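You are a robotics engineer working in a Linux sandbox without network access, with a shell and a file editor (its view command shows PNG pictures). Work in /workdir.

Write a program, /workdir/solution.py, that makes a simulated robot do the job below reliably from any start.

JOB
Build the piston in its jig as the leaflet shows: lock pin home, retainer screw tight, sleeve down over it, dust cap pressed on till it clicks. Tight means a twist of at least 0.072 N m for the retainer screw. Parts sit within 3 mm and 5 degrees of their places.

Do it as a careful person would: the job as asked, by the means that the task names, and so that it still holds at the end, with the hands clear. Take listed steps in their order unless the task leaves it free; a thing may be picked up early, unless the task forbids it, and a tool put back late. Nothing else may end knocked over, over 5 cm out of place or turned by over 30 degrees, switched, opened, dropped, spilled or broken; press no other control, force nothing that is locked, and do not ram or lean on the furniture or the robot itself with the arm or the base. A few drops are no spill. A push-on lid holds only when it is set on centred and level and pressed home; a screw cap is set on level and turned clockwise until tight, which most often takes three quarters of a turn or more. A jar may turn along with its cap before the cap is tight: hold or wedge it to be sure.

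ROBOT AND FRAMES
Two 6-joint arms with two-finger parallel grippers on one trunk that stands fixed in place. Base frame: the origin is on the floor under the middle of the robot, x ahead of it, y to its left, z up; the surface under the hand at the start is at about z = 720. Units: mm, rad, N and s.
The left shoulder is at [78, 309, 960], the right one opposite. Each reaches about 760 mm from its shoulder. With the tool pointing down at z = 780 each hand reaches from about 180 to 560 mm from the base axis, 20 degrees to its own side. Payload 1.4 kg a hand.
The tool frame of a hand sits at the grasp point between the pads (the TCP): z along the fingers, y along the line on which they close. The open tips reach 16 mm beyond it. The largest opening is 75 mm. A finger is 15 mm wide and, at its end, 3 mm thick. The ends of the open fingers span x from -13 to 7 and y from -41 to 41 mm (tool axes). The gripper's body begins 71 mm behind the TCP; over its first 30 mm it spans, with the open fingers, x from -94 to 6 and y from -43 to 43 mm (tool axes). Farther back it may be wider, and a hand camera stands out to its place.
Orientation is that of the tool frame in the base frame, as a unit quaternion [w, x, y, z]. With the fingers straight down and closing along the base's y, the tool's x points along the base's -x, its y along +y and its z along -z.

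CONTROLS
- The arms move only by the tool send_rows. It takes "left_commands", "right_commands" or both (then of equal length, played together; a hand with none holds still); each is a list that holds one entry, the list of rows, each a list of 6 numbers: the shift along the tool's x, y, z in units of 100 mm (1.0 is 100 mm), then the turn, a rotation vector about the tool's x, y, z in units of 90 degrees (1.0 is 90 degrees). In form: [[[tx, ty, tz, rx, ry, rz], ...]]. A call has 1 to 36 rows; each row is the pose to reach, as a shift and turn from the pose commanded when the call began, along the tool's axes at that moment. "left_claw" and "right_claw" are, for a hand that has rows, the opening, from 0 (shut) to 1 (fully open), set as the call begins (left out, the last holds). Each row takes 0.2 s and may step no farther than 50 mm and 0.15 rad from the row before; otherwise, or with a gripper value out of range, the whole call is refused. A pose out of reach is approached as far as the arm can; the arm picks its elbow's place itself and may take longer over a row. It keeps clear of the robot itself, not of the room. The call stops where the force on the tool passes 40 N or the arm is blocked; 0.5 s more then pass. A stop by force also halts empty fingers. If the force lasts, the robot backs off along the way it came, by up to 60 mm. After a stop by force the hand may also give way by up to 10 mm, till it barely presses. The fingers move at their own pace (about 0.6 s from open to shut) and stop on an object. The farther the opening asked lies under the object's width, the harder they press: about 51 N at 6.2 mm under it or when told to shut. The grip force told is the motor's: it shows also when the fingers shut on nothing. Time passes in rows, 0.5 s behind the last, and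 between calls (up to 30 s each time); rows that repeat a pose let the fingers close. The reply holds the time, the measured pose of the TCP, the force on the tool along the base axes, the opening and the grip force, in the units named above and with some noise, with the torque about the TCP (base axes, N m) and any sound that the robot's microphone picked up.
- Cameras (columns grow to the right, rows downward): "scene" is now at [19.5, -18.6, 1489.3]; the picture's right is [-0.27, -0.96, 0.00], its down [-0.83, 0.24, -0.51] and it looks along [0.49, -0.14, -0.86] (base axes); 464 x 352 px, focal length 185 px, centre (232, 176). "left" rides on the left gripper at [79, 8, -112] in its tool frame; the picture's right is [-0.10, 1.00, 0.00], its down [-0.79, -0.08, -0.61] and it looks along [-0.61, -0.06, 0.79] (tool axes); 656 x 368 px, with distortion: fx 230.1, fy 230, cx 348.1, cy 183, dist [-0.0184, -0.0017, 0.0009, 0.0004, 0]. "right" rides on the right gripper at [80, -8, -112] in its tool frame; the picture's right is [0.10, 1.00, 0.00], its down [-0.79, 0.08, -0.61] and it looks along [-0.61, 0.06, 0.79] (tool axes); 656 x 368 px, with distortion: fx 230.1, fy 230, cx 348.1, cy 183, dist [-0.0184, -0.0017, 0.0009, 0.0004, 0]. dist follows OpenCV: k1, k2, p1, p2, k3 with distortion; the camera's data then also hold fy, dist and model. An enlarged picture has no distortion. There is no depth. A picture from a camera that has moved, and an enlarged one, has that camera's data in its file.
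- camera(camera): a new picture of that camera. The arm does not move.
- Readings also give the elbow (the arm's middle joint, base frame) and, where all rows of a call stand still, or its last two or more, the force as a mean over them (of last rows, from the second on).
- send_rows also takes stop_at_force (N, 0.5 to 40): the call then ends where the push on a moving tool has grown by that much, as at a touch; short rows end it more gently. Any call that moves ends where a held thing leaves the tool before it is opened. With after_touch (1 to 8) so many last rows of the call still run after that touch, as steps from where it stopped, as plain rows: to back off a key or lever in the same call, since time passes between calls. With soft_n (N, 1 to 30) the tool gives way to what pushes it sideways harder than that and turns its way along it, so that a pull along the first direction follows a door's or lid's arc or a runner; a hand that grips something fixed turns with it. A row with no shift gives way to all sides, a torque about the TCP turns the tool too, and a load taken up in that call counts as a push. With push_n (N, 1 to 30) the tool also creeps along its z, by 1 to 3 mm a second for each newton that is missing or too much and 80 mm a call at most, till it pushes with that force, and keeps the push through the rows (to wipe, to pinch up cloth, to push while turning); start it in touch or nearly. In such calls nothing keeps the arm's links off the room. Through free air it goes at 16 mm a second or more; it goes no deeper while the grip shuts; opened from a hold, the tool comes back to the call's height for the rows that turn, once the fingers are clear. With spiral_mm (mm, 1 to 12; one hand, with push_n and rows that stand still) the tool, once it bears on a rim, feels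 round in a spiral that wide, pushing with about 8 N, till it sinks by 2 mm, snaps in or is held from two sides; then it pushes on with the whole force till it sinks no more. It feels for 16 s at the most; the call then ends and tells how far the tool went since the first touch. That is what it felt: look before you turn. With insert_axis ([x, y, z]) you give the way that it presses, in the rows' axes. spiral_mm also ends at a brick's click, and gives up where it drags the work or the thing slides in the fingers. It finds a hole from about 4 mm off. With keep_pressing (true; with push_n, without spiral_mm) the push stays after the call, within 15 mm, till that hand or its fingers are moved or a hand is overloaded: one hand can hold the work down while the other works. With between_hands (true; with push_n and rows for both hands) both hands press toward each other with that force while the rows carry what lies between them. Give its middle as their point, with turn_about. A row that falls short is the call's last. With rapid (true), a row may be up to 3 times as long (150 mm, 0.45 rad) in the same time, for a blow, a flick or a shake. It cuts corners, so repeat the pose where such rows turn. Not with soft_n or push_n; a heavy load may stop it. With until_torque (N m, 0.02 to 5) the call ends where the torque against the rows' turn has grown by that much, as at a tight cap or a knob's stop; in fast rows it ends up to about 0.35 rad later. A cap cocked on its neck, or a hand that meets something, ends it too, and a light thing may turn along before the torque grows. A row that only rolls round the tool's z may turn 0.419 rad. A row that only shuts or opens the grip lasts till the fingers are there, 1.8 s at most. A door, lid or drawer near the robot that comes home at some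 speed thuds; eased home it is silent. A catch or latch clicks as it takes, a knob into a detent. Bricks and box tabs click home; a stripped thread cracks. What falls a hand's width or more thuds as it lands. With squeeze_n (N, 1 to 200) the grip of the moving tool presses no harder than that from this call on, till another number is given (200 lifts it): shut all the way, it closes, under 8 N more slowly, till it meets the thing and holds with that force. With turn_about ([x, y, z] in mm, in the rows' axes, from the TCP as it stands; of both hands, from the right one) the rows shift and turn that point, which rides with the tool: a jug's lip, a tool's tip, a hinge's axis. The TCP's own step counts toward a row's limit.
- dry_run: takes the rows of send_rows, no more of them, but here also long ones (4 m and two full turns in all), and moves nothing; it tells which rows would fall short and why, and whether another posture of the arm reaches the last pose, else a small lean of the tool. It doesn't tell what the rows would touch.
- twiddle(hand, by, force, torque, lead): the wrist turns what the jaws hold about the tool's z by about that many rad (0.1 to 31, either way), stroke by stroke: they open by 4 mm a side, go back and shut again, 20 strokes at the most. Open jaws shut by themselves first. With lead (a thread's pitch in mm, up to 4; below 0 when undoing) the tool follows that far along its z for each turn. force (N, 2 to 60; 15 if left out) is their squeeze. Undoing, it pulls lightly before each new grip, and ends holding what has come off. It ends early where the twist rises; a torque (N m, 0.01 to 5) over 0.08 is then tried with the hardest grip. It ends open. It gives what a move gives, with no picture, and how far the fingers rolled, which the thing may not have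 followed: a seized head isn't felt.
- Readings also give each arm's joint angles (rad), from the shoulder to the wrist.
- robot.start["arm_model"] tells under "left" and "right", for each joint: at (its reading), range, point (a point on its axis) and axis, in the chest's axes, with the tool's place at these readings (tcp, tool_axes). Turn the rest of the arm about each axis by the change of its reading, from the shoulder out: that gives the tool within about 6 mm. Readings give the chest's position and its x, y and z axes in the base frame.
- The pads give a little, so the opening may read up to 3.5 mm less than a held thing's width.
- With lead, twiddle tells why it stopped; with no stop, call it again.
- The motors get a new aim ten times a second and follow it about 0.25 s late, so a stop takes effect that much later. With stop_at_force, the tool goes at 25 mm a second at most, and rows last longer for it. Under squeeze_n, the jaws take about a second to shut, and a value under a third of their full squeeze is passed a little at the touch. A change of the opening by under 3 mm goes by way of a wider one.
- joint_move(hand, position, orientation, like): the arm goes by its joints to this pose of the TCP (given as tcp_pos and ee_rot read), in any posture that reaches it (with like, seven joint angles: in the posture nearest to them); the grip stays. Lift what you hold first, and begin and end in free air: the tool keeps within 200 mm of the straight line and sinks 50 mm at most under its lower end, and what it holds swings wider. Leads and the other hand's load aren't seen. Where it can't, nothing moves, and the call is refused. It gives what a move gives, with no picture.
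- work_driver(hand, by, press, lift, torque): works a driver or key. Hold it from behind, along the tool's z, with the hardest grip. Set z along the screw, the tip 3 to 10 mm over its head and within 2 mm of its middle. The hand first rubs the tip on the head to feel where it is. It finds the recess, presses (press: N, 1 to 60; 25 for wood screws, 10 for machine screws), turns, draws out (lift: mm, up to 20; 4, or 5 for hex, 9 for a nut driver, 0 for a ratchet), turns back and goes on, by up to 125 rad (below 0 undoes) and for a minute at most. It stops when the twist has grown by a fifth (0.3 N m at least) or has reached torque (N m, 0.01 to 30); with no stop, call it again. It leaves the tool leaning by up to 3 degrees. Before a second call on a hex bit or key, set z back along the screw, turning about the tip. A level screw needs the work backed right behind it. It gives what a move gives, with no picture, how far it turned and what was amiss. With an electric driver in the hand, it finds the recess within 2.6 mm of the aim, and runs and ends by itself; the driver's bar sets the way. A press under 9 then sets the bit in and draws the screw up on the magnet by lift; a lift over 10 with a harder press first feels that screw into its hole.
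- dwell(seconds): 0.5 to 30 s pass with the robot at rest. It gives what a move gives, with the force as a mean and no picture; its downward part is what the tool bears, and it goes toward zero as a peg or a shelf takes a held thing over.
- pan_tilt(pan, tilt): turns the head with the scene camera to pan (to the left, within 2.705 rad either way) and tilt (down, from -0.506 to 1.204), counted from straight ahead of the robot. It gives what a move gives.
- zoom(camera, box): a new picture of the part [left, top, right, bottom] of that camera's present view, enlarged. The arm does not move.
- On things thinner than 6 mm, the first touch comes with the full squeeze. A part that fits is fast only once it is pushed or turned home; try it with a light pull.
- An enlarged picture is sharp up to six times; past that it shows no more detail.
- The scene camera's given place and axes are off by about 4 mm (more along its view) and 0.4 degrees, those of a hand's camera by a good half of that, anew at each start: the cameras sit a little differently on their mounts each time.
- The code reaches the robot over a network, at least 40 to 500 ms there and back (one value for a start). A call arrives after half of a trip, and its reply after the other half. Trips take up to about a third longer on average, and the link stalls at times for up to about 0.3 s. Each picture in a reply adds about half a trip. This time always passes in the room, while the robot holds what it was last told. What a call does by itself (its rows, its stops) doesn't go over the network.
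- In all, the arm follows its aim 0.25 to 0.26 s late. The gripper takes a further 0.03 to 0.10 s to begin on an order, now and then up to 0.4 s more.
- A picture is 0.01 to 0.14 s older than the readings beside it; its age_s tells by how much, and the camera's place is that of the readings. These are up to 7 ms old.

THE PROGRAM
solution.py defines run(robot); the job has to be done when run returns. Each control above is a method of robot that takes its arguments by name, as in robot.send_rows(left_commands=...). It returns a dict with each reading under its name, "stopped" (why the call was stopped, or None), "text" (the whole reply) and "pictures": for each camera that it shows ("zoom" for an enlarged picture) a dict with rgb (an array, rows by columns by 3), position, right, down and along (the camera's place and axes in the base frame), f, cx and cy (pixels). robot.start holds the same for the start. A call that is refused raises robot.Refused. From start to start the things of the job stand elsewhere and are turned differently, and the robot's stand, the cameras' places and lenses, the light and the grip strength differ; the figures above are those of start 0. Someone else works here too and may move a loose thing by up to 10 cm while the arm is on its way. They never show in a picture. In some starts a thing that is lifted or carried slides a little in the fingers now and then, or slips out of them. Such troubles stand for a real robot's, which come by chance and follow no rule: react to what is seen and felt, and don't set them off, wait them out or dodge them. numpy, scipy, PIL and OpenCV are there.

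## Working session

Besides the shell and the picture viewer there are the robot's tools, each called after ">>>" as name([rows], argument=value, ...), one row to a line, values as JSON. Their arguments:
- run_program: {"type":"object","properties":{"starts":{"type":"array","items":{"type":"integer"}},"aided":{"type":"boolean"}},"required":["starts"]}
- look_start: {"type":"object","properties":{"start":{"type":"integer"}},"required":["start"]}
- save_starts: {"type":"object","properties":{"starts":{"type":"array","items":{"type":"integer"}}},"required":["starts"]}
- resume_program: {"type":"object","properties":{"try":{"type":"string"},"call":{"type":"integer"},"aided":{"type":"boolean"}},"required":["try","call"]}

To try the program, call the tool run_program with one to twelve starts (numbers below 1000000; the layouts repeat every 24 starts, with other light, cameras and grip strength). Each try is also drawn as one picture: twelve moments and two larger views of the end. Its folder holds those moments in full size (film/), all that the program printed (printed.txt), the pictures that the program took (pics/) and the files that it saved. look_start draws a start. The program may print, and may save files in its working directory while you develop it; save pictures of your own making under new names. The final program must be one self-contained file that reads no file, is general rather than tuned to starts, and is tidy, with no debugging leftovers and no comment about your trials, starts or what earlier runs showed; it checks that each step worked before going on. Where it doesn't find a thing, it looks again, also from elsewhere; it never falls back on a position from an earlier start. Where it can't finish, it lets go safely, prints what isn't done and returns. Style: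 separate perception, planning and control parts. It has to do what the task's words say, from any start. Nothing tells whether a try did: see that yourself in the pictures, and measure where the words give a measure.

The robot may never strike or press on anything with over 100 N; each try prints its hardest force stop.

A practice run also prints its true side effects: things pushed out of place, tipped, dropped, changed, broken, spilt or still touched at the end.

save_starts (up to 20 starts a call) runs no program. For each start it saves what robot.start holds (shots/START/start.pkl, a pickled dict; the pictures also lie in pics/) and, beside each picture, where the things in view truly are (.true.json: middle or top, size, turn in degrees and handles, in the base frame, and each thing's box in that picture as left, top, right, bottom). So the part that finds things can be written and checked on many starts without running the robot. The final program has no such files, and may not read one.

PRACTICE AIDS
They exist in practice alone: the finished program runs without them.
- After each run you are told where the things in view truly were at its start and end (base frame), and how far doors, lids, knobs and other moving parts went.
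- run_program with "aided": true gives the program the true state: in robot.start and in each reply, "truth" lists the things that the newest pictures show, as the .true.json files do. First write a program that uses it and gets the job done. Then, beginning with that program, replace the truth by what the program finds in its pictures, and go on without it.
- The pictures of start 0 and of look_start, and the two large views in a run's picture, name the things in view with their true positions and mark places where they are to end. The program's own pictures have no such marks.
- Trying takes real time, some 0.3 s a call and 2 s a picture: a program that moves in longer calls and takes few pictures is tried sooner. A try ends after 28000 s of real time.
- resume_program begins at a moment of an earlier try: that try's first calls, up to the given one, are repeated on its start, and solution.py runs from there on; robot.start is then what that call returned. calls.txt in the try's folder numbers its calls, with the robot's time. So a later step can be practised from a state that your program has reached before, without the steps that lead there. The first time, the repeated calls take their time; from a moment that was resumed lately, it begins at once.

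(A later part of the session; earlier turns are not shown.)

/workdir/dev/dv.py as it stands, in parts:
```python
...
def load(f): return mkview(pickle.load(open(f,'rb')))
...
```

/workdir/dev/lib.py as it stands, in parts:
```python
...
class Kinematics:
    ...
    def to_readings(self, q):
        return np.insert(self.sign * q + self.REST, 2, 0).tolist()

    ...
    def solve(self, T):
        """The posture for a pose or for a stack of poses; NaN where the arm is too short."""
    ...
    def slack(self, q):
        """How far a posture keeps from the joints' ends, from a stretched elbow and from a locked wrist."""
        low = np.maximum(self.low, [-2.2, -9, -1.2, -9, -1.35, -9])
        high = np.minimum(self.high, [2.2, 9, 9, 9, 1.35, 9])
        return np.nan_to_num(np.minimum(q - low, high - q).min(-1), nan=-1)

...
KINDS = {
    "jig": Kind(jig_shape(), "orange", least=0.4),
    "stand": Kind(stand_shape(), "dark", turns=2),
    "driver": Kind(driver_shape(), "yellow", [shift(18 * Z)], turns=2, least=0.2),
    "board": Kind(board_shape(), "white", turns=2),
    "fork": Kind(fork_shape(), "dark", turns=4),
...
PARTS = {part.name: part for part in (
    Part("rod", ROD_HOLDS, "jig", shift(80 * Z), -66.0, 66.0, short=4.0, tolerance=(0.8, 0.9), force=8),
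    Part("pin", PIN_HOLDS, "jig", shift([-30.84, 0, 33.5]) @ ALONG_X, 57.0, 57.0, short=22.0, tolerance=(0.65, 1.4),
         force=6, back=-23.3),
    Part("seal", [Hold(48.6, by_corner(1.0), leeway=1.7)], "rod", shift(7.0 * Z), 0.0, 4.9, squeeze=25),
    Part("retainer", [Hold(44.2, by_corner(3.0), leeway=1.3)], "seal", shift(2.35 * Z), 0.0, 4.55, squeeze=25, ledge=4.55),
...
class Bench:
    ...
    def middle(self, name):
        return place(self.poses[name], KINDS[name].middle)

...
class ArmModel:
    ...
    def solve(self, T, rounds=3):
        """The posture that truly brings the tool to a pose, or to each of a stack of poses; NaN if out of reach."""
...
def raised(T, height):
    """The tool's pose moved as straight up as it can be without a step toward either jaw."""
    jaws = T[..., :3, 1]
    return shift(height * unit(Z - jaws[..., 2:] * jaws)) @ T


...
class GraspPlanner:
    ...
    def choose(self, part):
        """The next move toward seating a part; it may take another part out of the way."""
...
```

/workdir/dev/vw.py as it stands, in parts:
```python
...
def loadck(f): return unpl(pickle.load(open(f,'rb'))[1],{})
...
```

View /tmp/a.png

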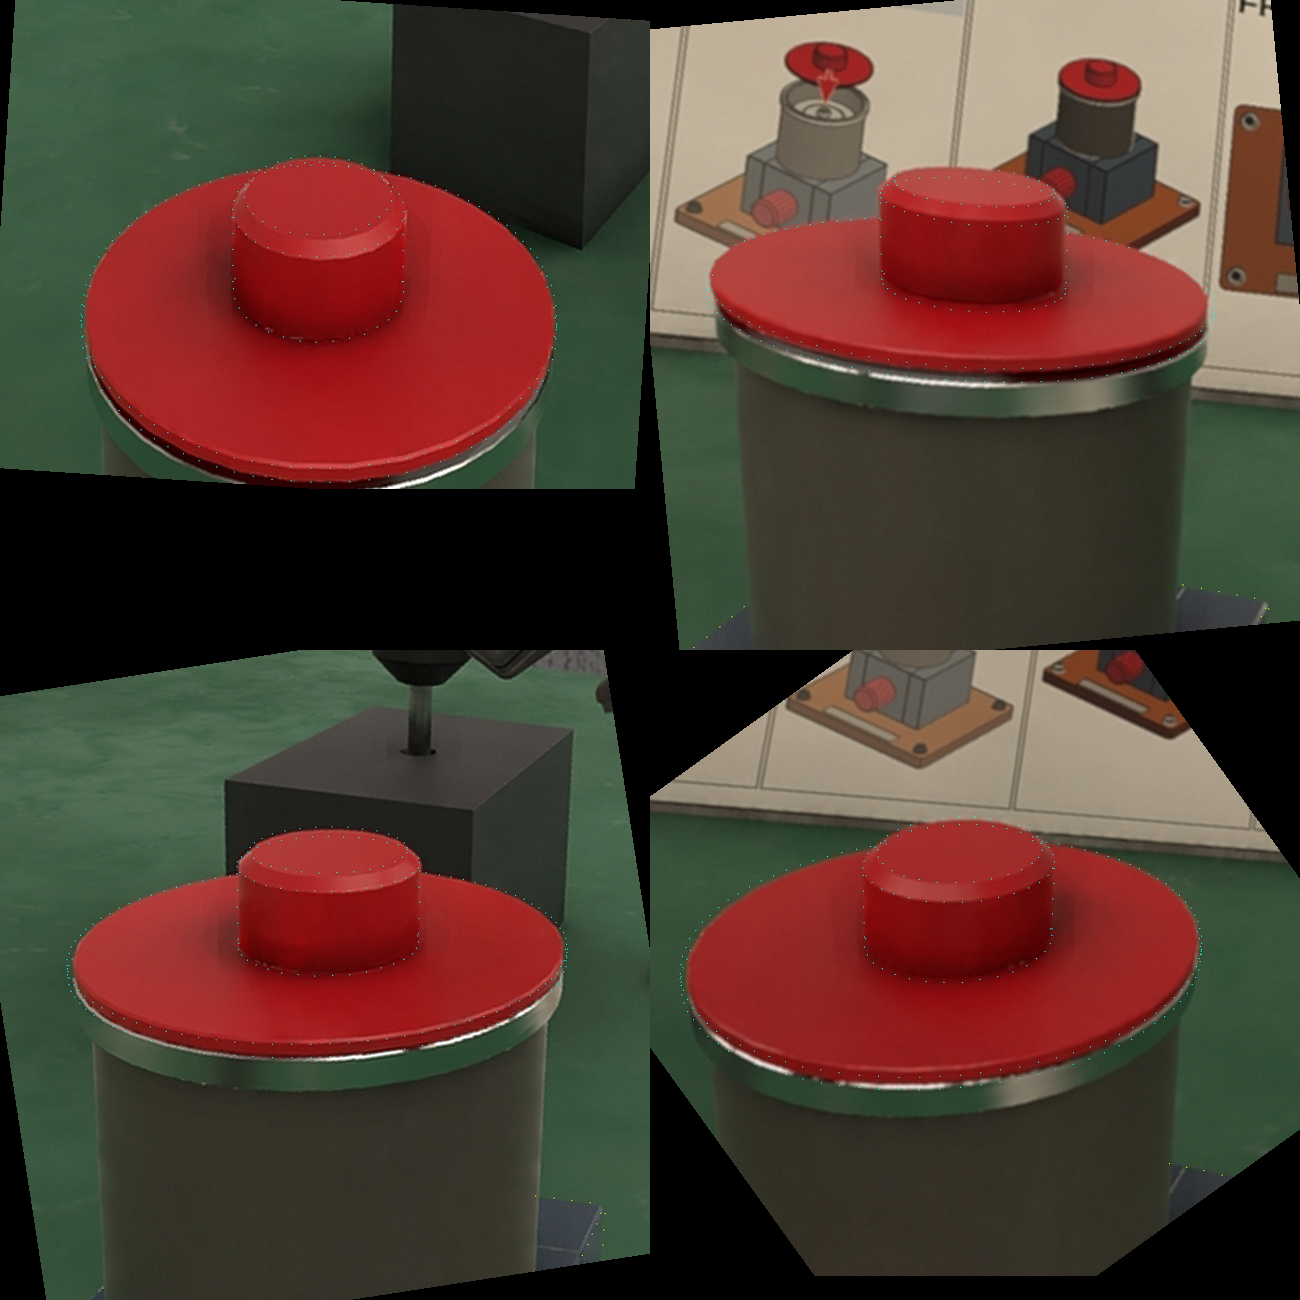

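```bash
cd /workdir; grep -E "inspect (cap|sleeve)|seated sleeve|heard" runs/026_start9/printed.txt | cut -c1-170; echo; grep -E "inspect (cap|sleeve)|heard" runs/026_start0/printed.txt | cut -c1-170; ls runs/026_start9/film; sed -n 2344,2350p runs/026_start9/calls.txt | cut -c1-300
```

```text
[2267 4721s] inspect sleeve score 0.50 edges 0.57 worst 0.44 col 0.86 [ -0.11   0.83   0.15  -0.33  -0.05 -50.01] misfit [0.15 0.83 0.32]
[2283 4779s]   seated sleeve edges [0.62 0.5 ] at [ 0.41 -0.04 58.  ] axis [-0.04 -0.11 57.3 ]
[2295 4803s]   seated sleeve edges [0.55 0.5 ] at [ 0.41 -0.04 58.01] axis [-0.04 -0.12 57.3 ]
[2301 4815s]   seated sleeve edges [0.55 0.53] at [ 0.51 -0.1  57.97] axis [-0.03 -0.12 57.3 ]
[2307 4822s]   seated sleeve edges [0.49 0.53] at [-0.07 -0.57 57.98] axis [-0.06 -0.15 57.3 ]
[2313 4827s]   seated sleeve edges [0.58 0.5 ] at [-0.3  -0.63 57.95] axis [-0.05 -0.15 57.3 ]
[2322 4843s]   seated sleeve edges [0.58 0.52] at [-0.16 -0.61 57.97] axis [-0.03 -0.15 57.3 ]
[2328 4850s]   seated sleeve edges [0.65 0.57] at [-0.21 -0.54 57.99] axis [-0.03 -0.15 57.3 ]
[2334 4854s]   seated sleeve edges [0.43 0.51] at [-0.57 -0.48 58.09] axis [-0.02 -0.16 57.3 ]
[2341 4862s] inspect cap score 0.44 edges 0.49 worst 0.42 col 0.87 [ 0.11 -0.06  1.38 -0.23  0.93  1.05] misfit [1.38 0.13 0.96]
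   [reply 2348] right joints allow a turn about the tool's z of: [2.094, -1.92] ["right joints allow a turn about the tool's z of", 'heard']
   [reply 2348] heard: snap ["right joints allow a turn about the tool's z of", 'heard']
[2371 4949s] inspect cap score 0.39 edges 0.45 worst 0.34 col 0.83 [-0.05 -0.16  1.88 -0.07  0.5   1.05] misfit [1.88 0.16 0.51]
[2403 5039s] inspect cap score 0.38 edges 0.43 worst 0.41 col 0.83 [ 0.49  0.06  1.84 -0.56 -1.07  1.05] misfit [1.84 0.49 1.21]
[2434 5126s] inspect cap score 0.39 edges 0.45 worst 0.43 col 0.83 [ 0.44  0.55  1.24  0.34 -0.43  1.06] misfit [1.24 0.7  0.54]
[2467 5218s] inspect cap score 0.41 edges 0.45 worst 0.43 col 0.86 [ 0.39 -0.1   1.97 -1.01  0.32  1.06] misfit [1.97 0.4  1.06]
[2498 5306s] inspect cap score 0.41 edges 0.47 worst 0.45 col 0.84 [ 0.02  0.79  1.17 -0.17 -0.67  1.06] misfit [1.17 0.79 0.69]

[2460 5288s] inspect sleeve score 0.43 edges 0.54 worst 0.34 col 0.68 [ -0.29  -0.8   -0.38  -0.11  -0.47 -70.04] misfit [-0.38  0.85  0.45]
[2574 5493s] inspect cap score 0.40 edges 0.46 worst 0.40 col 0.82 [  0.48  -0.04   0.88   0.11   0.44 -19.87] misfit [0.88 0.49 0.45]
   [reply 2590] right joints allow a turn about the tool's z of: [1.92, -2.094] ["right joints allow a turn about the tool's z of", 'heard']
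   [reply 2590] heard: snap ["right joints allow a turn about the tool's z of", 'heard']
[2605 5588s] inspect cap score 0.38 edges 0.44 worst 0.37 col 0.81 [ -0.16  -0.06   0.23   0.1    0.45 -19.88] misfit [0.23 0.18 0.46]
[2637 5688s] inspect cap score 0.40 edges 0.46 worst 0.43 col 0.81 [  0.66  -1.68   0.26  -0.84  -0.63 -19.87] misfit [0.26 1.81 1.05]
[2668 5781s] inspect cap score 0.43 edges 0.50 worst 0.40 col 0.84 [  0.07   0.13   0.2    0.51   0.73 -19.87] misfit [0.2  0.14 0.88]
[2699 5874s] inspect cap score 0.41 edges 0.47 worst 0.34 col 0.83 [  0.83   0.04   0.31   0.65   0.21 -19.87] misfit [0.31 0.83 0.68]
[2729 5966s] inspect cap score 0.39 edges 0.45 worst 0.30 col 0.80 [  0.08  -1.91   0.4    0.65  -0.07 -19.87] misfit [0.4  1.91 0.65]
00_0s.png
01_97s.png
02_279s.png
03_546s.png
04_930s.png
05_1280s.png
06_1952s.png
07_2669s.png
08_3280s.png
09_3831s.png
10_4716s.png
11_5389s.png
2344 4880.2 s send_rows
2345 4880.3 s zoom
2346 4883.0 s send_rows
2347 4884.8 s send_rows
2348 4886.6 s send_rows
2349 4888.4 s send_rows
2350 4891.9 s send_rows
```

View /workdir/runs/026_start9/film.png

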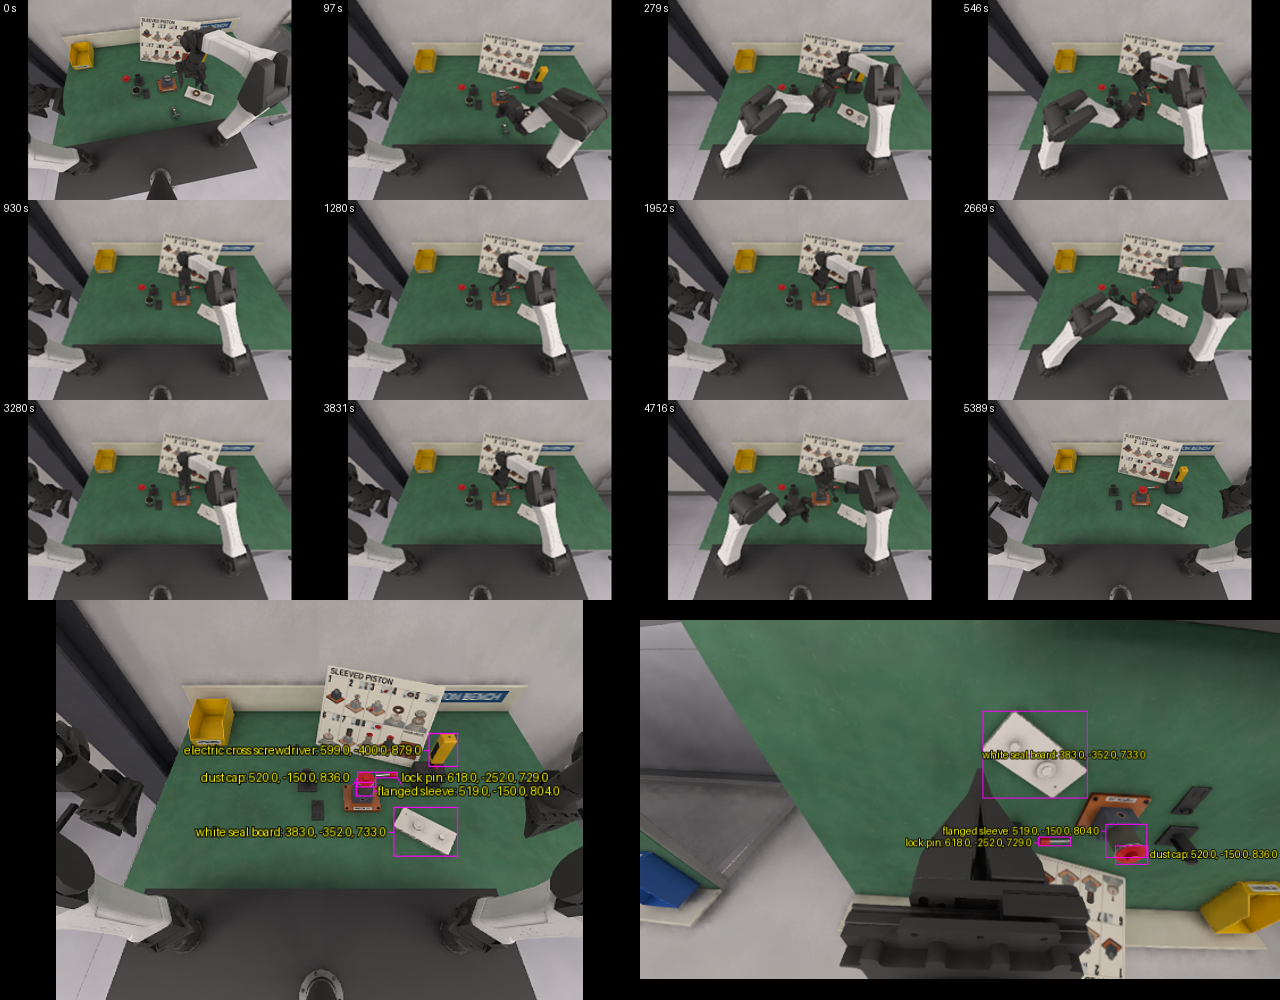

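```bash
cd /workdir; W=165 dev/p.sh 026_start6 47 220 | grep -v "lean F" | head -120
```

```text
[48 158s] choose rod right hold 0 LAY cost 6.8 spare 17 tilt 50 slope 2 | tilt 51 slope 9
[50 166s] examine rod right True moved [-0.25  1.6   0.  ] turn [ 4.36 -0.51 -2.32] dz -0.5 scores [0.47 0.33 0.26 0.31 0.24]
[51 170s] line r off [1.38 3.24 2.89] rot [ 0.39 -0.45  0.35]
[52 173s] line r off [ 4.17 -0.3   2.58] rot [-0.25 -0.83 -0.37]
[53 173s] examine rod right True moved [ 1.56 -1.06  0.  ] turn [4.55 0.97 4.1 ] dz -0.8 scores [0.48 0.48 0.29 0.31 0.29]
[54 179s] line r off [4.03 0.41 3.53] rot [ 0.08 -0.94  0.14]
[55 181s] advance (-0.3,) off [ 2.69 -0.11  1.15] rot [ 0.03 -0.54  0.09]
[56 183s] jaws r 0 -> 45.9
[57 186s] line r off [ -8.85  -1.35 -14.43] rot [-0.3   2.45 -0.02]
[62 204s] line r off [1.16 2.81 3.97] rot [ 0.6  -0.18 -0.05]
[64 208s] jaws r 65.1 -> 65.0
[65 211s] line r off [ -1.24  -4.39 -15.6 ] rot [-1.24  0.22  0.23]
[65 211s] choose rod left hold 0 seat cost 3.9 spare 17 tilt -37 slope 0 | tilt 48 slope 0
[69 225s] examine rod left True moved [1.93 0.57 0.  ] turn [ -1.52   1.51 178.75] dz -4.8 scores [0.35 0.36 0.19 0.2  0.25]
[69 225s] choose rod right hold 0 seat cost 4.9 spare 17 tilt 45 slope 1 | tilt -40 slope 0
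[71 234s] jaws r 75.0 -> 74.6
[74 243s] examine rod right True moved [-0.11  1.57  0.  ] turn [   1.83   -1.05 -178.66] dz 0.4 scores [0.25 0.54 0.21 0.29 0.26]
[74 243s] choose rod left hold 0 seat cost 3.9 spare 17 tilt -37 slope 0 | tilt 48 slope 0
[78 258s] examine rod left True moved [ 0.17 -1.53  0.  ] turn [ -0.37   2.87 179.25] dz -2.4 scores [0.36 0.36 0.19 0.26 0.24]
[78 258s] choose rod right hold 0 seat cost 4.9 spare 17 tilt 43 slope 1 | tilt -40 slope 0
[82 275s] examine rod right True moved [0.41 2.14 0.  ] turn [  -0.64   -4.63 -179.14] dz -0.4 scores [0.24 0.53 0.21 0.28 0.24]
[82 275s] choose rod left hold 0 seat cost 4.0 spare 17 tilt -38 slope 0 | tilt 48 slope 0
[86 291s] examine rod left True moved [-0.47 -2.14  0.  ] turn [  0.08   3.68 179.21] dz -1.9 scores [0.36 0.36 0.2  0.24 0.24]
rod: the rod is not to be found
[86 291s] choose rod right hold 0 seat cost 4.9 spare 17 tilt 44 slope 1 | tilt -40 slope 0
[90 308s] examine rod right True moved [0.13 1.62 0.  ] turn [   0.95   -1.94 -179.29] dz 0.9 scores [0.23 0.53 0.2  0.32 0.26]
[90 308s] choose rod left hold 0 seat cost 4.0 spare 17 tilt -37 slope 0 | tilt 48 slope 0
[94 324s] examine rod left True moved [ 0.19 -0.26  0.  ] turn [-1.2  -1.07 -0.59] dz 6.2 scores [0.35 0.35 0.19 0.24 0.22]
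[95 329s] line l off [-2.31 -1.76  0.69] rot [-0.42  0.46 -0.33]
[96 331s] line l off [ 1.34 -0.74 -0.03] rot [0.18 0.05 0.04]
[97 331s] examine rod left True moved [-0.72 -0.67  0.  ] turn [ 0.03 -0.33  0.26] dz 1.8 scores [0.42 0.41 0.19 0.29 0.25]
[98 335s] line l off [-1.16  0.13  0.12] rot [ 0.04 -0.06 -0.4 ]
[99 337s] advance (-0.3,) off [-1.55 -0.6   0.44] rot [ 0.01  0.1  -0.43]
[100 339s] jaws l 0 -> 46.2
[101 342s] line l off [-0.6  -0.52 -5.88] rot [ 0.05 -0.19  0.02]
[109 371s] measure rod tip [-4.23  2.69 74.46] axis [ 1.24 -0.2 ] spin 0.7
[110 375s] line l off [-0.32  1.07 -0.96] rot [ 0.23  0.34 -0.08]
[115 388s] line_up True lead 1 miss [ 0.47  0.97  0.15 -0.35  0.08  0.19]
[119 388s] measure rod tip [ 0.51 -1.32 70.46] axis [-0.67 -0.02] spin -0.5
[119 388s] line_up False lead 1 miss [ 0.79  0.44  0.04 -0.39  0.23  0.53]
[120 392s] advance (1.0,) off [-0.88 -1.22  3.41] rot [ 0.32 -0.27 -0.49]
[121 394s] advance (3.0,) off [-1.56 -1.74  0.95] rot [ 0.37 -0.14 -0.56]
[141 451s] feed False left 1.3
[146 452s] measure rod tip [0.67 1.28 8.16] axis [-0.46 -0.93] spin -0.4
[159 497s] feed True left -11.5
[161 504s] line l off [ 0.77 -1.27 -9.2 ] rot [ 0.14  0.61 -0.07]
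[165 504s] measure rod tip [-2.62  5.5  65.54] axis [ 1.72 -6.1 ] spin 2.5
[166 511s] line l off [ -0.85   0.72 -12.53] rot [ 0.95  0.74 -0.08]
[169 519s] line_up True lead 1 miss [ 0.71  0.43  0.32 -0.4  -0.55 -0.35]
[173 519s] measure rod tip [-0.39 -1.29 68.88] axis [-0.38  0.66] spin 0.0
[175 526s] line_up True lead 1 miss [-0.32 -0.19  0.08  0.5   0.1  -0.26]
[179 526s] measure rod tip [ 0.94 -0.28 70.31] axis [-0.23  0.24] spin -1.7
[183 539s] line_up True lead 1 miss [ 0.28  0.31 -0.02 -0.11 -0.89  0.84]
[187 539s] measure rod tip [ 1.12  0.06 70.51] axis [0.6 0.2] spin -1.0
[187 539s] line_up False lead 1 miss [ 0.07 -1.22 -0.06 -0.13 -1.19  1.06]
[188 543s] advance (1.0,) off [-0.16  1.59  0.8 ] rot [ 0.23  1.21 -0.91]
[206 596s] feed True left 0.8
[211 597s] measure rod tip [1.61 1.87 6.5 ] axis [-0.96 -1.66] spin -0.7
[213 603s] jaws l 57.1 -> 56.9
[214 606s] line l off [ 3.84 -1.98  5.53] rot [-0.74 -1.07 -0.07]
[218 606s] inspect rod score 0.38 edges 0.52 worst 0.47 col 0.86 [-0.84 -0.68  0.19  0.07 -0.19 -0.65] misfit [0.19 1.08 0.2 ]
== checkpoint rod call 218 t 606 cpu 93
== real 663
[218 606s] choose pin right hold 0 seat cost 3.9 spare 18 tilt 6 slope 0 | tilt 14 slope 0
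```

```bash
cd /workdir; W=140 dev/p.sh 026_start0 113 250 | grep -v "lean F" | head -90
```

```text
[113 294s] inspect rod score 0.43 edges 0.55 worst 0.49 col 0.98 [   0.25    0.26    0.03    0.41    0.11 -179.77] misfit [0.03 0.36 0.27]
== checkpoint rod call 113 t 294 cpu 50
== real 292
[113 294s] choose pin left hold 0 seat cost 4.3 spare 18 tilt 26 slope 0 | tilt 37 slope 10
[116 307s] examine pin left True moved [2.24 1.56 0.  ] turn [ 2.    0.19 -1.79] dz 1.0 scores [0.51 0.36]
[117 310s] line l off [ 2.8   1.38 -0.81] rot [ 0.09 -0.55 -0.02]
[118 312s] line l off [-0.45  1.22 -1.48] rot [0.16 0.34 0.84]
[119 312s] examine pin left True moved [-0.77  0.18  0.  ] turn [ 0.69 -0.2  -0.75] dz -0.1 scores [0.47 0.39]
[120 315s] line l off [3.43 0.43 1.47] rot [-0.08 -0.67 -0.03]
[121 317s] advance (-0.3,) off [3.58 0.51 1.82] rot [-0.1  -0.62  0.1 ]
[122 319s] line l off [ 0.02  0.72 -1.51] rot [ 0.01 -0.02 -0.01]
[123 321s] line l off [-0.2   0.94  0.42] rot [0.06 0.11 0.17]
[124 324s] advance (-0.3,) off [-0.17  0.94  1.04] rot [0.05 0.1  0.17]
[125 326s] jaws l 0 -> 20.6
[126 328s] line l off [-2.98  1.46 -3.4 ] rot [0.12 0.62 0.21]
   [reply 128] stopped in row 18 (left hand): the held thing left the tool; the commanded pose is now the measured one
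pin: the left arm was stopped: stopped in row 18 (left hand): the held thing left the tool; the commanded pose is now the measured one
[136 340s] pick_out {'pin': [460.0, 23.0, 730.0]}
[136 340s] choose pin left hold 0 seat cost 4.3 spare 18 tilt 45 slope 0 | tilt 50 slope 0
[137 345s] jaws l 75.0 -> 74.8
[139 350s] examine pin left True moved [-0.17  0.22  0.  ] turn [ 0.13  0.04 -2.55] dz -0.8 scores [0.57]
[140 353s] line l off [-1.84  0.34 -1.6 ] rot [ 0.06  0.27 -0.16]
[141 356s] line l off [-1.15 -1.4  -0.18] rot [ 0.02  0.23 -0.36]
[142 356s] examine pin left True moved [-3.97  5.09  0.  ] turn [-0.12 -0.29 -2.  ] dz -1.6 scores [0.47 0.46]
[143 359s] line l off [ 1.8  -1.72 -0.18] rot [ 0.08 -0.36 -0.05]
[144 361s] jaws l 0 -> 20.2
[145 364s] line l off [-5.45  2.07 -7.52] rot [ 0.6   1.24 -0.01]
[152 384s] measure pin tip [ -3.54  -4.1  -66.32] axis [-2.8  -1.32] spin -0.3
[153 390s] line l off [ 0.31 -1.96  1.57] rot [-0.21 -0.06 -0.09]
[155 395s] line_up True lead 0 miss [-0.47  0.99 -0.01  0.14 -0.39  0.12]
[159 395s] measure pin tip [ -1.46  -7.95 -61.67] axis [-0.45 -1.29] spin -0.3
[165 411s] line l off [-2.18  2.68 -2.52] rot [ 0.69  0.21 -0.23]
[167 416s] line_up True lead 0 miss [ 0.44 -0.6  -0.49 -0.22  0.25  0.11]
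[171 416s] measure pin tip [ -0.16  -4.83 -62.43] axis [-0.09 -0.92] spin 0.4
[171 416s] line_up False lead 0 miss [ 0.79 -0.73 -0.43 -0.3   0.07  0.16]
[172 421s] advance (1.0,) off [-2.76  1.01  0.3 ] rot [ 0.41 -0.14 -0.13]
[173 423s] advance (3.0,) off [-2.57  1.06  0.12] rot [ 0.36 -0.08 -0.12]
[175 426s] line l off [-0.86  2.77 -9.74] rot [0.81 0.29 0.01]
[179 426s] measure pin tip [ 12.42   7.29 -68.23] axis [0.75 2.15] spin 1.1
[180 432s] line l off [ -3.26   5.27 -12.59] rot [1.21 0.94 0.07]
[181 433s] line l off [ 3.09 -6.79  1.85] rot [-1.02 -0.53 -0.29]
[182 435s] line l off [-1.09  0.54  0.55] rot [-0.07  0.25  0.09]
[184 438s] line l off [ 0.17  3.2  -1.19] rot [0.26 0.16 0.21]
[188 448s] line l off [ 1.69 -3.22  3.69] rot [-0.51 -0.29 -0.13]
[189 449s] line l off [ 0.76 -3.82  4.32] rot [-0.46 -0.26 -0.23]
[189 449s] line_up True lead 0 miss [-3.35  4.61 -7.23  0.33  0.19  0.17]
[193 449s] measure pin tip [ -3.97  -6.61 -59.91] axis [-0.55 -0.02] spin -0.2
[197 463s] line_up True lead 0 miss [-0.11  0.38  0.02  0.01 -0.55 -0.15]
[201 463s] measure pin tip [  0.47  -7.32 -63.59] axis [ 1.59 -0.71] spin -0.1
[201 463s] line_up False lead 0 miss [ 0.22  1.02  0.55  0.1  -1.13  0.01]
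[202 467s] advance (1.0,) off [-0.58  2.2  -0.26] rot [-0.14  1.57  0.58]
[207 477s] feed True left -0.4
[212 478s] measure pin tip [  3.2    0.31 -23.01] axis [ 3.48 -0.55] spin 0.7
[214 486s] jaws l 32.5 -> 32.1
[215 489s] line l off [ 0.77 -1.38  3.9 ] rot [-0.37 -0.27  0.04]
[219 489s] inspect pin score 0.38 edges 0.46 worst 0.38 col 0.90 [  1.58   1.14 -22.9    1.26   0.68   0.62] misfit [22.9   1.95  1.43]
[219 489s] push left cost 4.4 z [ 0.93 -0.23 -0.28] y [0.31 0.12 0.94] lever [0.63]
[221 498s] jaws l 0 -> 0.0
[224 509s] line l off [-0.37 -1.52 -0.43] rot [ 0.1  -0.29 -0.3 ]
[224 509s] line_up True lead 0 miss [-0.22  0.94  0.28 -0.05  0.14  0.16]
[239 548s] feed True left 0.7
[241 552s] line l off [ 1.36 -0.9   4.57] rot [-0.66 -0.45  0.44]
[246 558s] inspect pin score 0.41 edges 0.51 worst 0.50 col 0.90 [0.29 0.29 0.04 0.17 1.16 0.63] misfit [-0.04  0.41  1.17]
== checkpoint pin call 246 t 558 cpu 82
== real 624
[246 558s] choose seal right hold 0 seat cost 1.9 spare 17 tilt 14 slope 0 | tilt 14 slope 0
[249 577s] jaws r 75.0 -> 74.9
```

```bash
cd /workdir; grep -n -i -E "out of reach|meet the robot|short|body" runs/026_start3/printed.txt | cut -c1-330 | head -12; W=150 dev/p.sh 026_start3 430 700 | grep -v "lean F" | grep -n -E "choose|examine|stopped|^screw|^sleeve|FAILED|jaws" | head -50; python3 - <<'E'
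import pickle,numpy as np
s=pickle.load(open('/workdir/shots/3/start.pkl','rb'))
np.set_printoptions(precision=3,suppress=True)
for k,v in s['arm_model']['left'].items(): print(k,np.array(v))
E
```

```text
1054:   [reply 536] left hand out of reach, approached as far as the arm can: row 33 (row 33: joint 4 at its end (1 is at the shoulder); short by 3.0 mm and 0.035 rad) ['left hand out of reach, approached as far as the arm can', "left joints allow a turn about the tool's z of", 'stops so far']
1055:   [reply 536] left joints allow a turn about the tool's z of: [0.524, 0.0] ['left hand out of reach, approached as far as the arm can', "left joints allow a turn about the tool's z of", 'stops so far']
1056:   [reply 536] stops so far: 6 ['left hand out of reach, approached as far as the arm can', "left joints allow a turn about the tool's z of", 'stops so far']
1057:   [reply 537] left hand out of reach, approached as far as the arm can: row 6 (row 6: joint 4 at its end (1 is at the shoulder); short by 3.0 mm and 0.035 rad) ['left hand out of reach, approached as far as the arm can', "left joints allow a turn about the tool's z of", 'stops so far']
1058:   [reply 537] left joints allow a turn about the tool's z of: [0.524, 0.0] ['left hand out of reach, approached as far as the arm can', "left joints allow a turn about the tool's z of", 'stops so far']
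1059:   [reply 537] stops so far: 6 ['left hand out of reach, approached as far as the arm can', "left joints allow a turn about the tool's z of", 'stops so far']
1060:   [reply 538] left hand out of reach, approached as far as the arm can: row 6 (row 6: joint 4 at its end (1 is at the shoulder); short by 3.0 mm and 0.017 rad) ['left hand out of reach, approached as far as the arm can', "left joints allow a turn about the tool's z of", 'stops so far']
1061:   [reply 538] left joints allow a turn about the tool's z of: [0.524, 0.0] ['left hand out of reach, approached as far as the arm can', "left joints allow a turn about the tool's z of", 'stops so far']
1062:   [reply 538] stops so far: 6 ['left hand out of reach, approached as far as the arm can', "left joints allow a turn about the tool's z of", 'stops so far']
1067:   [reply 540] left hand out of reach, approached as far as the arm can: row 17 (row 17: joint 4 at its end (1 is at the shoulder); short by 5.0 mm and 0.035 rad) ['left hand out of reach, approached as far as the arm can', "left joints allow a turn about the tool's z of", 'stops so far']
1068:   [reply 540] left joints allow a turn about the tool's z of: [0.524, 0.0] ['left hand out of reach, approached as far as the arm can', "left joints allow a turn about the tool's z of", 'stops so far']
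1069:   [reply 540] stops so far: 6 ['left hand out of reach, approached as far as the arm can', "left joints allow a turn about the tool's z of", 'stops so far']
12:[462 1133s] jaws r 58.6 -> 58.8
17:[467 1136s] choose retainer right hold 0 seat cost 3.2 spare 18 tilt 29 slope 0 | tilt 29 slope 0
18:[469 1145s] jaws r 75.0 -> 74.9
19:[471 1150s] examine retainer right True moved [0.85 0.92 0.  ] turn [-0.18 -0.26 -0.02] dz 0.5 scores [0.77]
22:[474 1154s] examine retainer right True moved [-0.18  0.17  0.  ] turn [-0.02 -0.28  0.08] dz 0.1 scores [0.78]
33:[485 1177s] jaws r 0 -> 43.1
45:[520 1244s] jaws r 54.2 -> 53.8
50:[525 1247s] choose screw left hold 0 seat cost 2.1 spare 18 tilt 20 slope 0 | tilt 19 slope 0
51:[527 1257s] jaws l 75.0 -> 75.3
52:[529 1264s] examine screw left True moved [-1.78  0.49  0.  ] turn [ 0.09  0.15 -0.01] dz -1.3 scores [0.66]
55:[532 1268s] examine screw left True moved [-4.36  6.6   0.  ] turn [  89.93   24.82 -124.12] dz 3.9 scores [0.27 0.27 0.41]
85:[556 1328s] jaws l 0 -> 0.1
87:[558 1331s] jaws l 26.8 -> 27.0
90:screw: the fingers did not shut on the screw as they should
91:[561 1335s] jaws l 39.0 -> 38.1
94:screw: no hand can get at the screw
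96:[564 1339s] jaws l 50.1 -> 49.2
98:screw: no hand can get at the screw
99:[567 1347s] jaws l 61.4 -> 61.4
101:screw: no hand can get at the screw
102:[570 1355s] jaws l 73.4 -> 73.0
104:screw: no hand can get at the screw
105:[573 1363s] jaws l 85.0 -> 72.9
106:   [reply 574] stopped in row 10 (left hand): the force on the tool passed its limit at 40 N (the readings are from after the stop); the commanded pos
107:screw: the left arm was stopped: stopped in row 10 (left hand): the force on the tool passed its limit at 40 N (the readings are from after the stop);
108:FAILED screw the screw is not home after 6 tries
111:[577 1369s] jaws l 86.6 -> 74.6
116:[578 1370s] choose sleeve left hold 0 seat cost 1.9 spare 15 tilt 20 slope 0 | tilt 19 slope 0
117:sleeve: the left camera does not face what it should see
118:[580 1378s] choose sleeve left hold 0 seat cost 1.9 spare 15 tilt 20 slope 0 | tilt 19 slope 0
120:sleeve: the left camera does not face what it should see
121:[583 1383s] jaws l 86.5 -> 74.5
123:[584 1387s] choose sleeve left hold 0 seat cost 1.9 spare 15 tilt 20 slope 0 | tilt 19 slope 0
124:sleeve: the left camera does not face what it should see
125:[585 1392s] choose sleeve left hold 0 seat cost 1.9 spare 15 tilt 20 slope 0 | tilt 19 slope 0
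126:sleeve: the left camera does not face what it should see
127:[586 1397s] choose sleeve left hold 0 seat cost 1.9 spare 15 tilt 20 slope 0 | tilt 19 slope 0
129:[588 1401s] examine sleeve left True moved [3.42 2.23 0.  ] turn [-0.04 -0.08 -1.91] dz -2.8 scores [0.7]
137:[595 1422s] examine sleeve left False moved [0. 0. 0.] turn [0. 0. 0.] dz -0.0 scores [None None]
168:sleeve: row 1 steps farther than a row can; nothing moved
172:[636 1579s] jaws l 86.5 -> 74.5
174:[637 1587s] choose sleeve left hold 0 seat cost 1.9 spare 15 tilt 20 slope 0 | tilt 19 slope 0
175:sleeve: row 1 steps farther than a row can; nothing moved
176:FAILED sleeve the sleeve is not home after 6 tries
179:[639 1589s] jaws l 86.5 -> 74.5
182:[641 1592s] jaws l 86.5 -> 74.5
at [0.481 0.172 0.    1.686 1.285 1.561 0.474]
range [[-2.583  3.019]
 [-1.536  2.059]
 [ 0.     0.   ]
 [ 0.035  3.054]
 [-1.536  1.536]
 [ 0.035  3.107]
 [-2.059  2.059]]
point [[ 60.  300.  -40.9]
 [ 77.7 290.7   0. ]
 [ 77.7 290.7   0. ]
 [117.9 269.8 260.1]
 [341.3 153.3 248.2]
 [376.2 135.1 174.1]
 [340.9 153.1 138.9]]
axis [[ 0.     0.    -1.   ]
 [ 0.462  0.887  0.   ]
 [ 0.     0.     0.   ]
 [ 0.462  0.887  0.   ]
 [ 0.462  0.887  0.   ]
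 [ 0.887 -0.462 -0.002]
 [ 0.006  0.008  1.   ]]
slides [False False False False False False False]
tcp [296.1 152.4   8.2]
tool_axes [[-1.     0.007  0.006]
 [ 0.007  1.    -0.008]
 [-0.006 -0.008 -1.   ]]
```

```bash
cd /workdir; W=210 dev/p.sh 026_start3 525 545 | grep -v "reply.*allow" | head -40; grep -o -E "\(row [0-9]+: [^;]*;" runs/026_start3/printed.txt | sed -E 's/row [0-9]+: //' | sort | uniq -c; cd dev; python3 - <<'E'
from vw import *
c=loadck('/workdir/runs/026_start3/ck_retainer.pkl')
for a in c.arms: print(a.side,np.degrees(a.kinematics.low),np.degrees(a.kinematics.high),a.kinematics.links,a.kinematics.base, np.degrees(a.droop), np.degrees(a.band))
print({n:c.bench.middle(n).round() for n in c.bench.poses if n in KINDS})
m=c.grasps.choose(PARTS['screw']); a=m.arm
for h in (0,12,30,50,95): q=a.model.solve(raised(c.bench.poses['screw']@m.grasp,h)); print(h,np.degrees(q),a.kinematics.to_readings(q),a.kinematics.slack(q))
E
```

```text
[525 1247s] inspect retainer score 0.62 edges 0.72 worst 0.70 col 0.78 [-0.14 -0.18  0.24 -0.02  0.07  0.76] misfit [0.24 0.23 0.07]
== checkpoint retainer call 525 t 1247 cpu 178
== real 1261
[525 1247s] choose screw left hold 0 seat cost 2.1 spare 18 tilt 20 slope 0 | tilt 19 slope 0
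[527 1257s] jaws l 75.0 -> 75.3
[529 1264s] examine screw left True moved [-1.78  0.49  0.  ] turn [ 0.09  0.15 -0.01] dz -1.3 scores [0.66]
[530 1266s] line l off [ 0.64 -1.35 -0.58] rot [-0.3  -0.36 -0.08]
[531 1268s] line l off [-0.21 -0.22 -0.42] rot [-0.21 -0.2  -0.03]
[532 1268s] examine screw left True moved [-4.36  6.6   0.  ] turn [  89.93   24.82 -124.12] dz 3.9 scores [0.27 0.27 0.41]
   [reply 536] left hand out of reach, approached as far as the arm can: row 33 (row 33: joint 4 at its end (1 is at the shoulder); short by 3.0 mm and 0.035 rad)
   [reply 537] left hand out of reach, approached as far as the arm can: row 6 (row 6: joint 4 at its end (1 is at the shoulder); short by 3.0 mm and 0.035 rad)
   [reply 538] left hand out of reach, approached as far as the arm can: row 6 (row 6: joint 4 at its end (1 is at the shoulder); short by 3.0 mm and 0.017 rad)
[538 1303s] line l off [ 9.46  2.26 15.59] rot [-35.98  -8.98  42.5 ]
[539 1305s] advance (-0.3,) off [ 4.48 19.5  15.22] rot [-38.41 -12.12  44.22]
   [reply 540] left hand out of reach, approached as far as the arm can: row 17 (row 17: joint 4 at its end (1 is at the shoulder); short by 5.0 mm and 0.035 rad)
   [reply 541] left hand out of reach, approached as far as the arm can: row 2 (row 2: joint 4 at its end (1 is at the shoulder); short by 5.0 mm and 0.035 rad)
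[541 1310s] line l off [16.69 23.24 19.62] rot [-33.32 -10.68  37.72]
   [reply 542] left hand out of reach, approached as far as the arm can: row 8 (row 8: joint 4 at its end (1 is at the shoulder); short by 3.0 mm and 0.017 rad)
   [reply 543] left hand out of reach, approached as far as the arm can: row 2 (row 2: joint 4 at its end (1 is at the shoulder); short by 6.0 mm and 0.035 rad)
[543 1313s] line l off [ 9.06 14.48 23.27] rot [-31.47  -9.81  35.63]
   [reply 544] left hand out of reach, approached as far as the arm can: row 8 (row 8: joint 4 at its end (1 is at the shoulder); short by 4.0 mm and 0.017 rad)
   [reply 545] left hand out of reach, approached as far as the arm can: row 1 (row 1: joint 4 at its end (1 is at the shoulder); short by 4.0 mm and 0.035 rad)
[545 1316s] line l off [ 9.59 37.55 15.33] rot [-28.03  -8.98  34.18]
   [reply 546] left hand out of reach, approached as far as the arm can: row 1 (row 1: the arm would meet the robot's body; short by 4.0 mm and 0.017 rad)
   [reply 547] left hand out of reach, approached as far as the arm can: row 2 (row 2: joint 4 at its end (1 is at the shoulder); short by 4.0 mm and 0.035 rad)
     33 (joint 4 at its end (1 is at the shoulder);
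     10 (joint 6 at its end (1 is at the shoulder);
      4 (the arm is stretched;
     16 (the arm would meet the robot's body;
left [-173.  -88.  -88. -178.  -88. -118.] [148. 118.  85.  -2.  88. 118.] [[ 19.99  -0.   960.  ]
 [  0.01   0.   264.02]
 [244.99  -0.    60.02]
 [ -0.03  -0.   -74.02]] [ 60.  299.9   0. ] [-0.17  0.18 -0.34 -0.33 -0.16  0.32] [0.22 0.96 0.83 1.17 0.82 0.95]
right [-148.  -88.  -88. -178.  -88. -118.] [173. 118.  85.  -2.  88. 118.] [[ 20.05   0.   960.  ]
 [ -0.07  -0.   263.95]
 [245.04  -0.    60.  ]
 [  0.02   0.   -73.98]] [  60.  -300.1    0. ] [ 1.15 -4.47  8.94 -3.94 -3.43  1.48] [0.4  1.78 0.56 0.65 0.69 0.78]
{'jig': array([513.,  48., 760.]), 'stand': array([ 598., -203.,  755.]), 'driver': array([ 601., -208.,  842.]), 'board': array([ 459., -198.,  727.]), 'fork': array([581., 249., 757.]), 'rest': array([465., 210., 722.]), 'cap': array([627., 116., 729.]), 'sleeve': array([315.,  53., 746.]), 'screw': array([296., -11., 727.]), 'rod': array([519.,  48., 773.]), 'pin': array([505.,  48., 753.]), 'seal': array([519.,  48., 811.]), 'retainer': array([519.,  48., 814.])}
0 [-50.59  36.87  23.52 -78.74 -11.92 -29.41] [0.8828907445517432, 0.6435585965459483, 0.0, 1.9813750953285592, 0.1966044916294225, 1.3626812005660818, -0.5132548655736782] 1.072954904671441
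12 [-50.57  34.97  23.2  -76.5  -11.93 -29.42] [0.882576306532978, 0.6103795394817588, 0.0, 1.9756389002324866, 0.2355746008633175, 1.3625858629368497, -0.513559476006447] 1.0786910997675137
30 [-50.54  32.26  22.47 -73.06 -11.94 -29.45] [0.8821047033400408, 0.563116923134748, 0.0, 1.962939688705825, 0.2956187627685454, 1.362442903441513, -0.514016359031002] 1.0913903112941752
50 [-50.51  29.47  21.33 -69.13 -11.95 -29.48] [0.8815807756689926, 0.5144267230150785, 0.0, 1.9430971659438618, 0.3642430360282809, 1.3622841256630176, -0.5145239608288311] 1.1112328340561384
95 [-50.44  24.13  17.52 -59.97 -11.97 -29.55] [0.8804022311845412, 0.42119939095823494, 0.0, 1.8765984295951013, 0.5241753547780306, 1.3619271302742848, -0.5156658871777872] 1.0117146452219694
```

```bash
cd /workdir; grep -n -E "out of reach" runs/026_start*/printed.txt | grep -v "start3.*left hand" | cut -c1-220 | head -12; W=150 dev/p.sh 026_start3 467 525 | head -50; cd dev; python3 vw.py 026_start3 '*c529*' '*c532*' -c 2 -s 1
```

```text
[467 1136s] inspect seal score 0.49 edges 0.54 worst 0.46 col 0.87 [-0.56  0.25 -0.   -0.38  1.1   9.92] misfit [-0.    0.61  1.17]
== checkpoint seal call 467 t 1136 cpu 159
== real 1153
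[467 1136s] choose retainer right hold 0 seat cost 3.2 spare 18 tilt 29 slope 0 | tilt 29 slope 0
[469 1145s] jaws r 75.0 -> 74.9
[471 1150s] examine retainer right True moved [0.85 0.92 0.  ] turn [-0.18 -0.26 -0.02] dz 0.5 scores [0.77]
[472 1152s] line r off [-10.3   -0.01 -11.75] rot [-0.35  1.8  -0.09]
[473 1154s] line r off [-2.36  1.23 -1.43] rot [-0.02  0.39 -0.08]
[474 1154s] examine retainer right True moved [-0.18  0.17  0.  ] turn [-0.02 -0.28  0.08] dz 0.1 scores [0.78]
[475 1156s] line r off [-2.89  0.72 -1.63] rot [-0.14  0.27 -0.18]
[476 1158s] line r off [ 0.57 -0.61 -1.04] rot [ 0.11 -0.67 -0.34]
[477 1161s] line r off [-1.48  1.38  1.1 ] rot [-0.11  0.21 -0.14]
[478 1163s] advance (-0.3,) off [-2.49  1.67  0.41] rot [ 0.03  0.49 -0.74]
[479 1165s] line r off [ 1.75 -0.23 -0.31] rot [ 0.04 -0.16 -0.79]
[480 1167s] line r off [-1.18  1.38 -0.56] rot [-0.18  0.29 -0.04]
[481 1169s] line r off [ 2.1  -1.08  0.43] rot [-0.38 -0.17  0.03]
[482 1171s] line r off [-0.98  2.3  -0.32] rot [ 0.41  0.32 -1.09]
[483 1173s] line r off [ 3.48 -0.43  2.8 ] rot [-0.11 -0.83 -0.08]
[484 1175s] line r off [-2.19  1.01 -1.28] rot [-0.29  0.16 -0.06]
[485 1177s] jaws r 0 -> 43.1
[486 1180s] line r off [-0.99 -1.52 -1.95] rot [-0.11  0.41 -0.23]
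[493 1200s] measure retainer tip [ 16.79 -14.64  48.28] axis [-0.86  0.09] spin -1.1
[494 1204s] line r off [-1.54 -3.31 -3.52] rot [-0.68  0.71 -0.45]
[503 1227s] line_up True lead 1 miss [ 0.25 -0.01 -0.23 -0.2  -0.29 -0.03]
[507 1227s] measure retainer tip [1.14 1.79 9.61] axis [-0.19 -0.61] spin 0.2
[508 1232s] line_up True lead 1 miss [-0.62 -0.07 -0.37 -0.02 -0.09 -0.47]
[512 1232s] measure retainer tip [0.84 1.61 9.16] axis [-0.4  -0.37] spin 0.8
[512 1232s] line_up False lead 1 miss [ 0.77 -1.39  0.07 -0.05 -0.06 -0.54]
[513 1238s] advance (1.0,) off [0.   2.06 0.66] rot [0.19 0.04 0.81]
[513 1238s] feed True left 0.7
[518 1239s] measure retainer tip [0.62 1.51 3.93] axis [-0.15 -0.3 ] spin 0.8
[520 1244s] jaws r 54.2 -> 53.8
[521 1247s] line r off [4.18 0.55 0.33] rot [ 0.42 -0.53 -0.24]
[525 1247s] inspect retainer score 0.62 edges 0.72 worst 0.70 col 0.78 [-0.14 -0.18  0.24 -0.02  0.07  0.76] misfit [0.24 0.23 0.07]
== checkpoint retainer call 525 t 1247 cpu 178
== real 1261
[525 1247s] choose screw left hold 0 seat cost 2.1 spare 18 tilt 20 slope 0 | tilt 19 slope 0
123_c529_ex_screw_l.pkl 124_c532_ex_screw_l.pkl 
```

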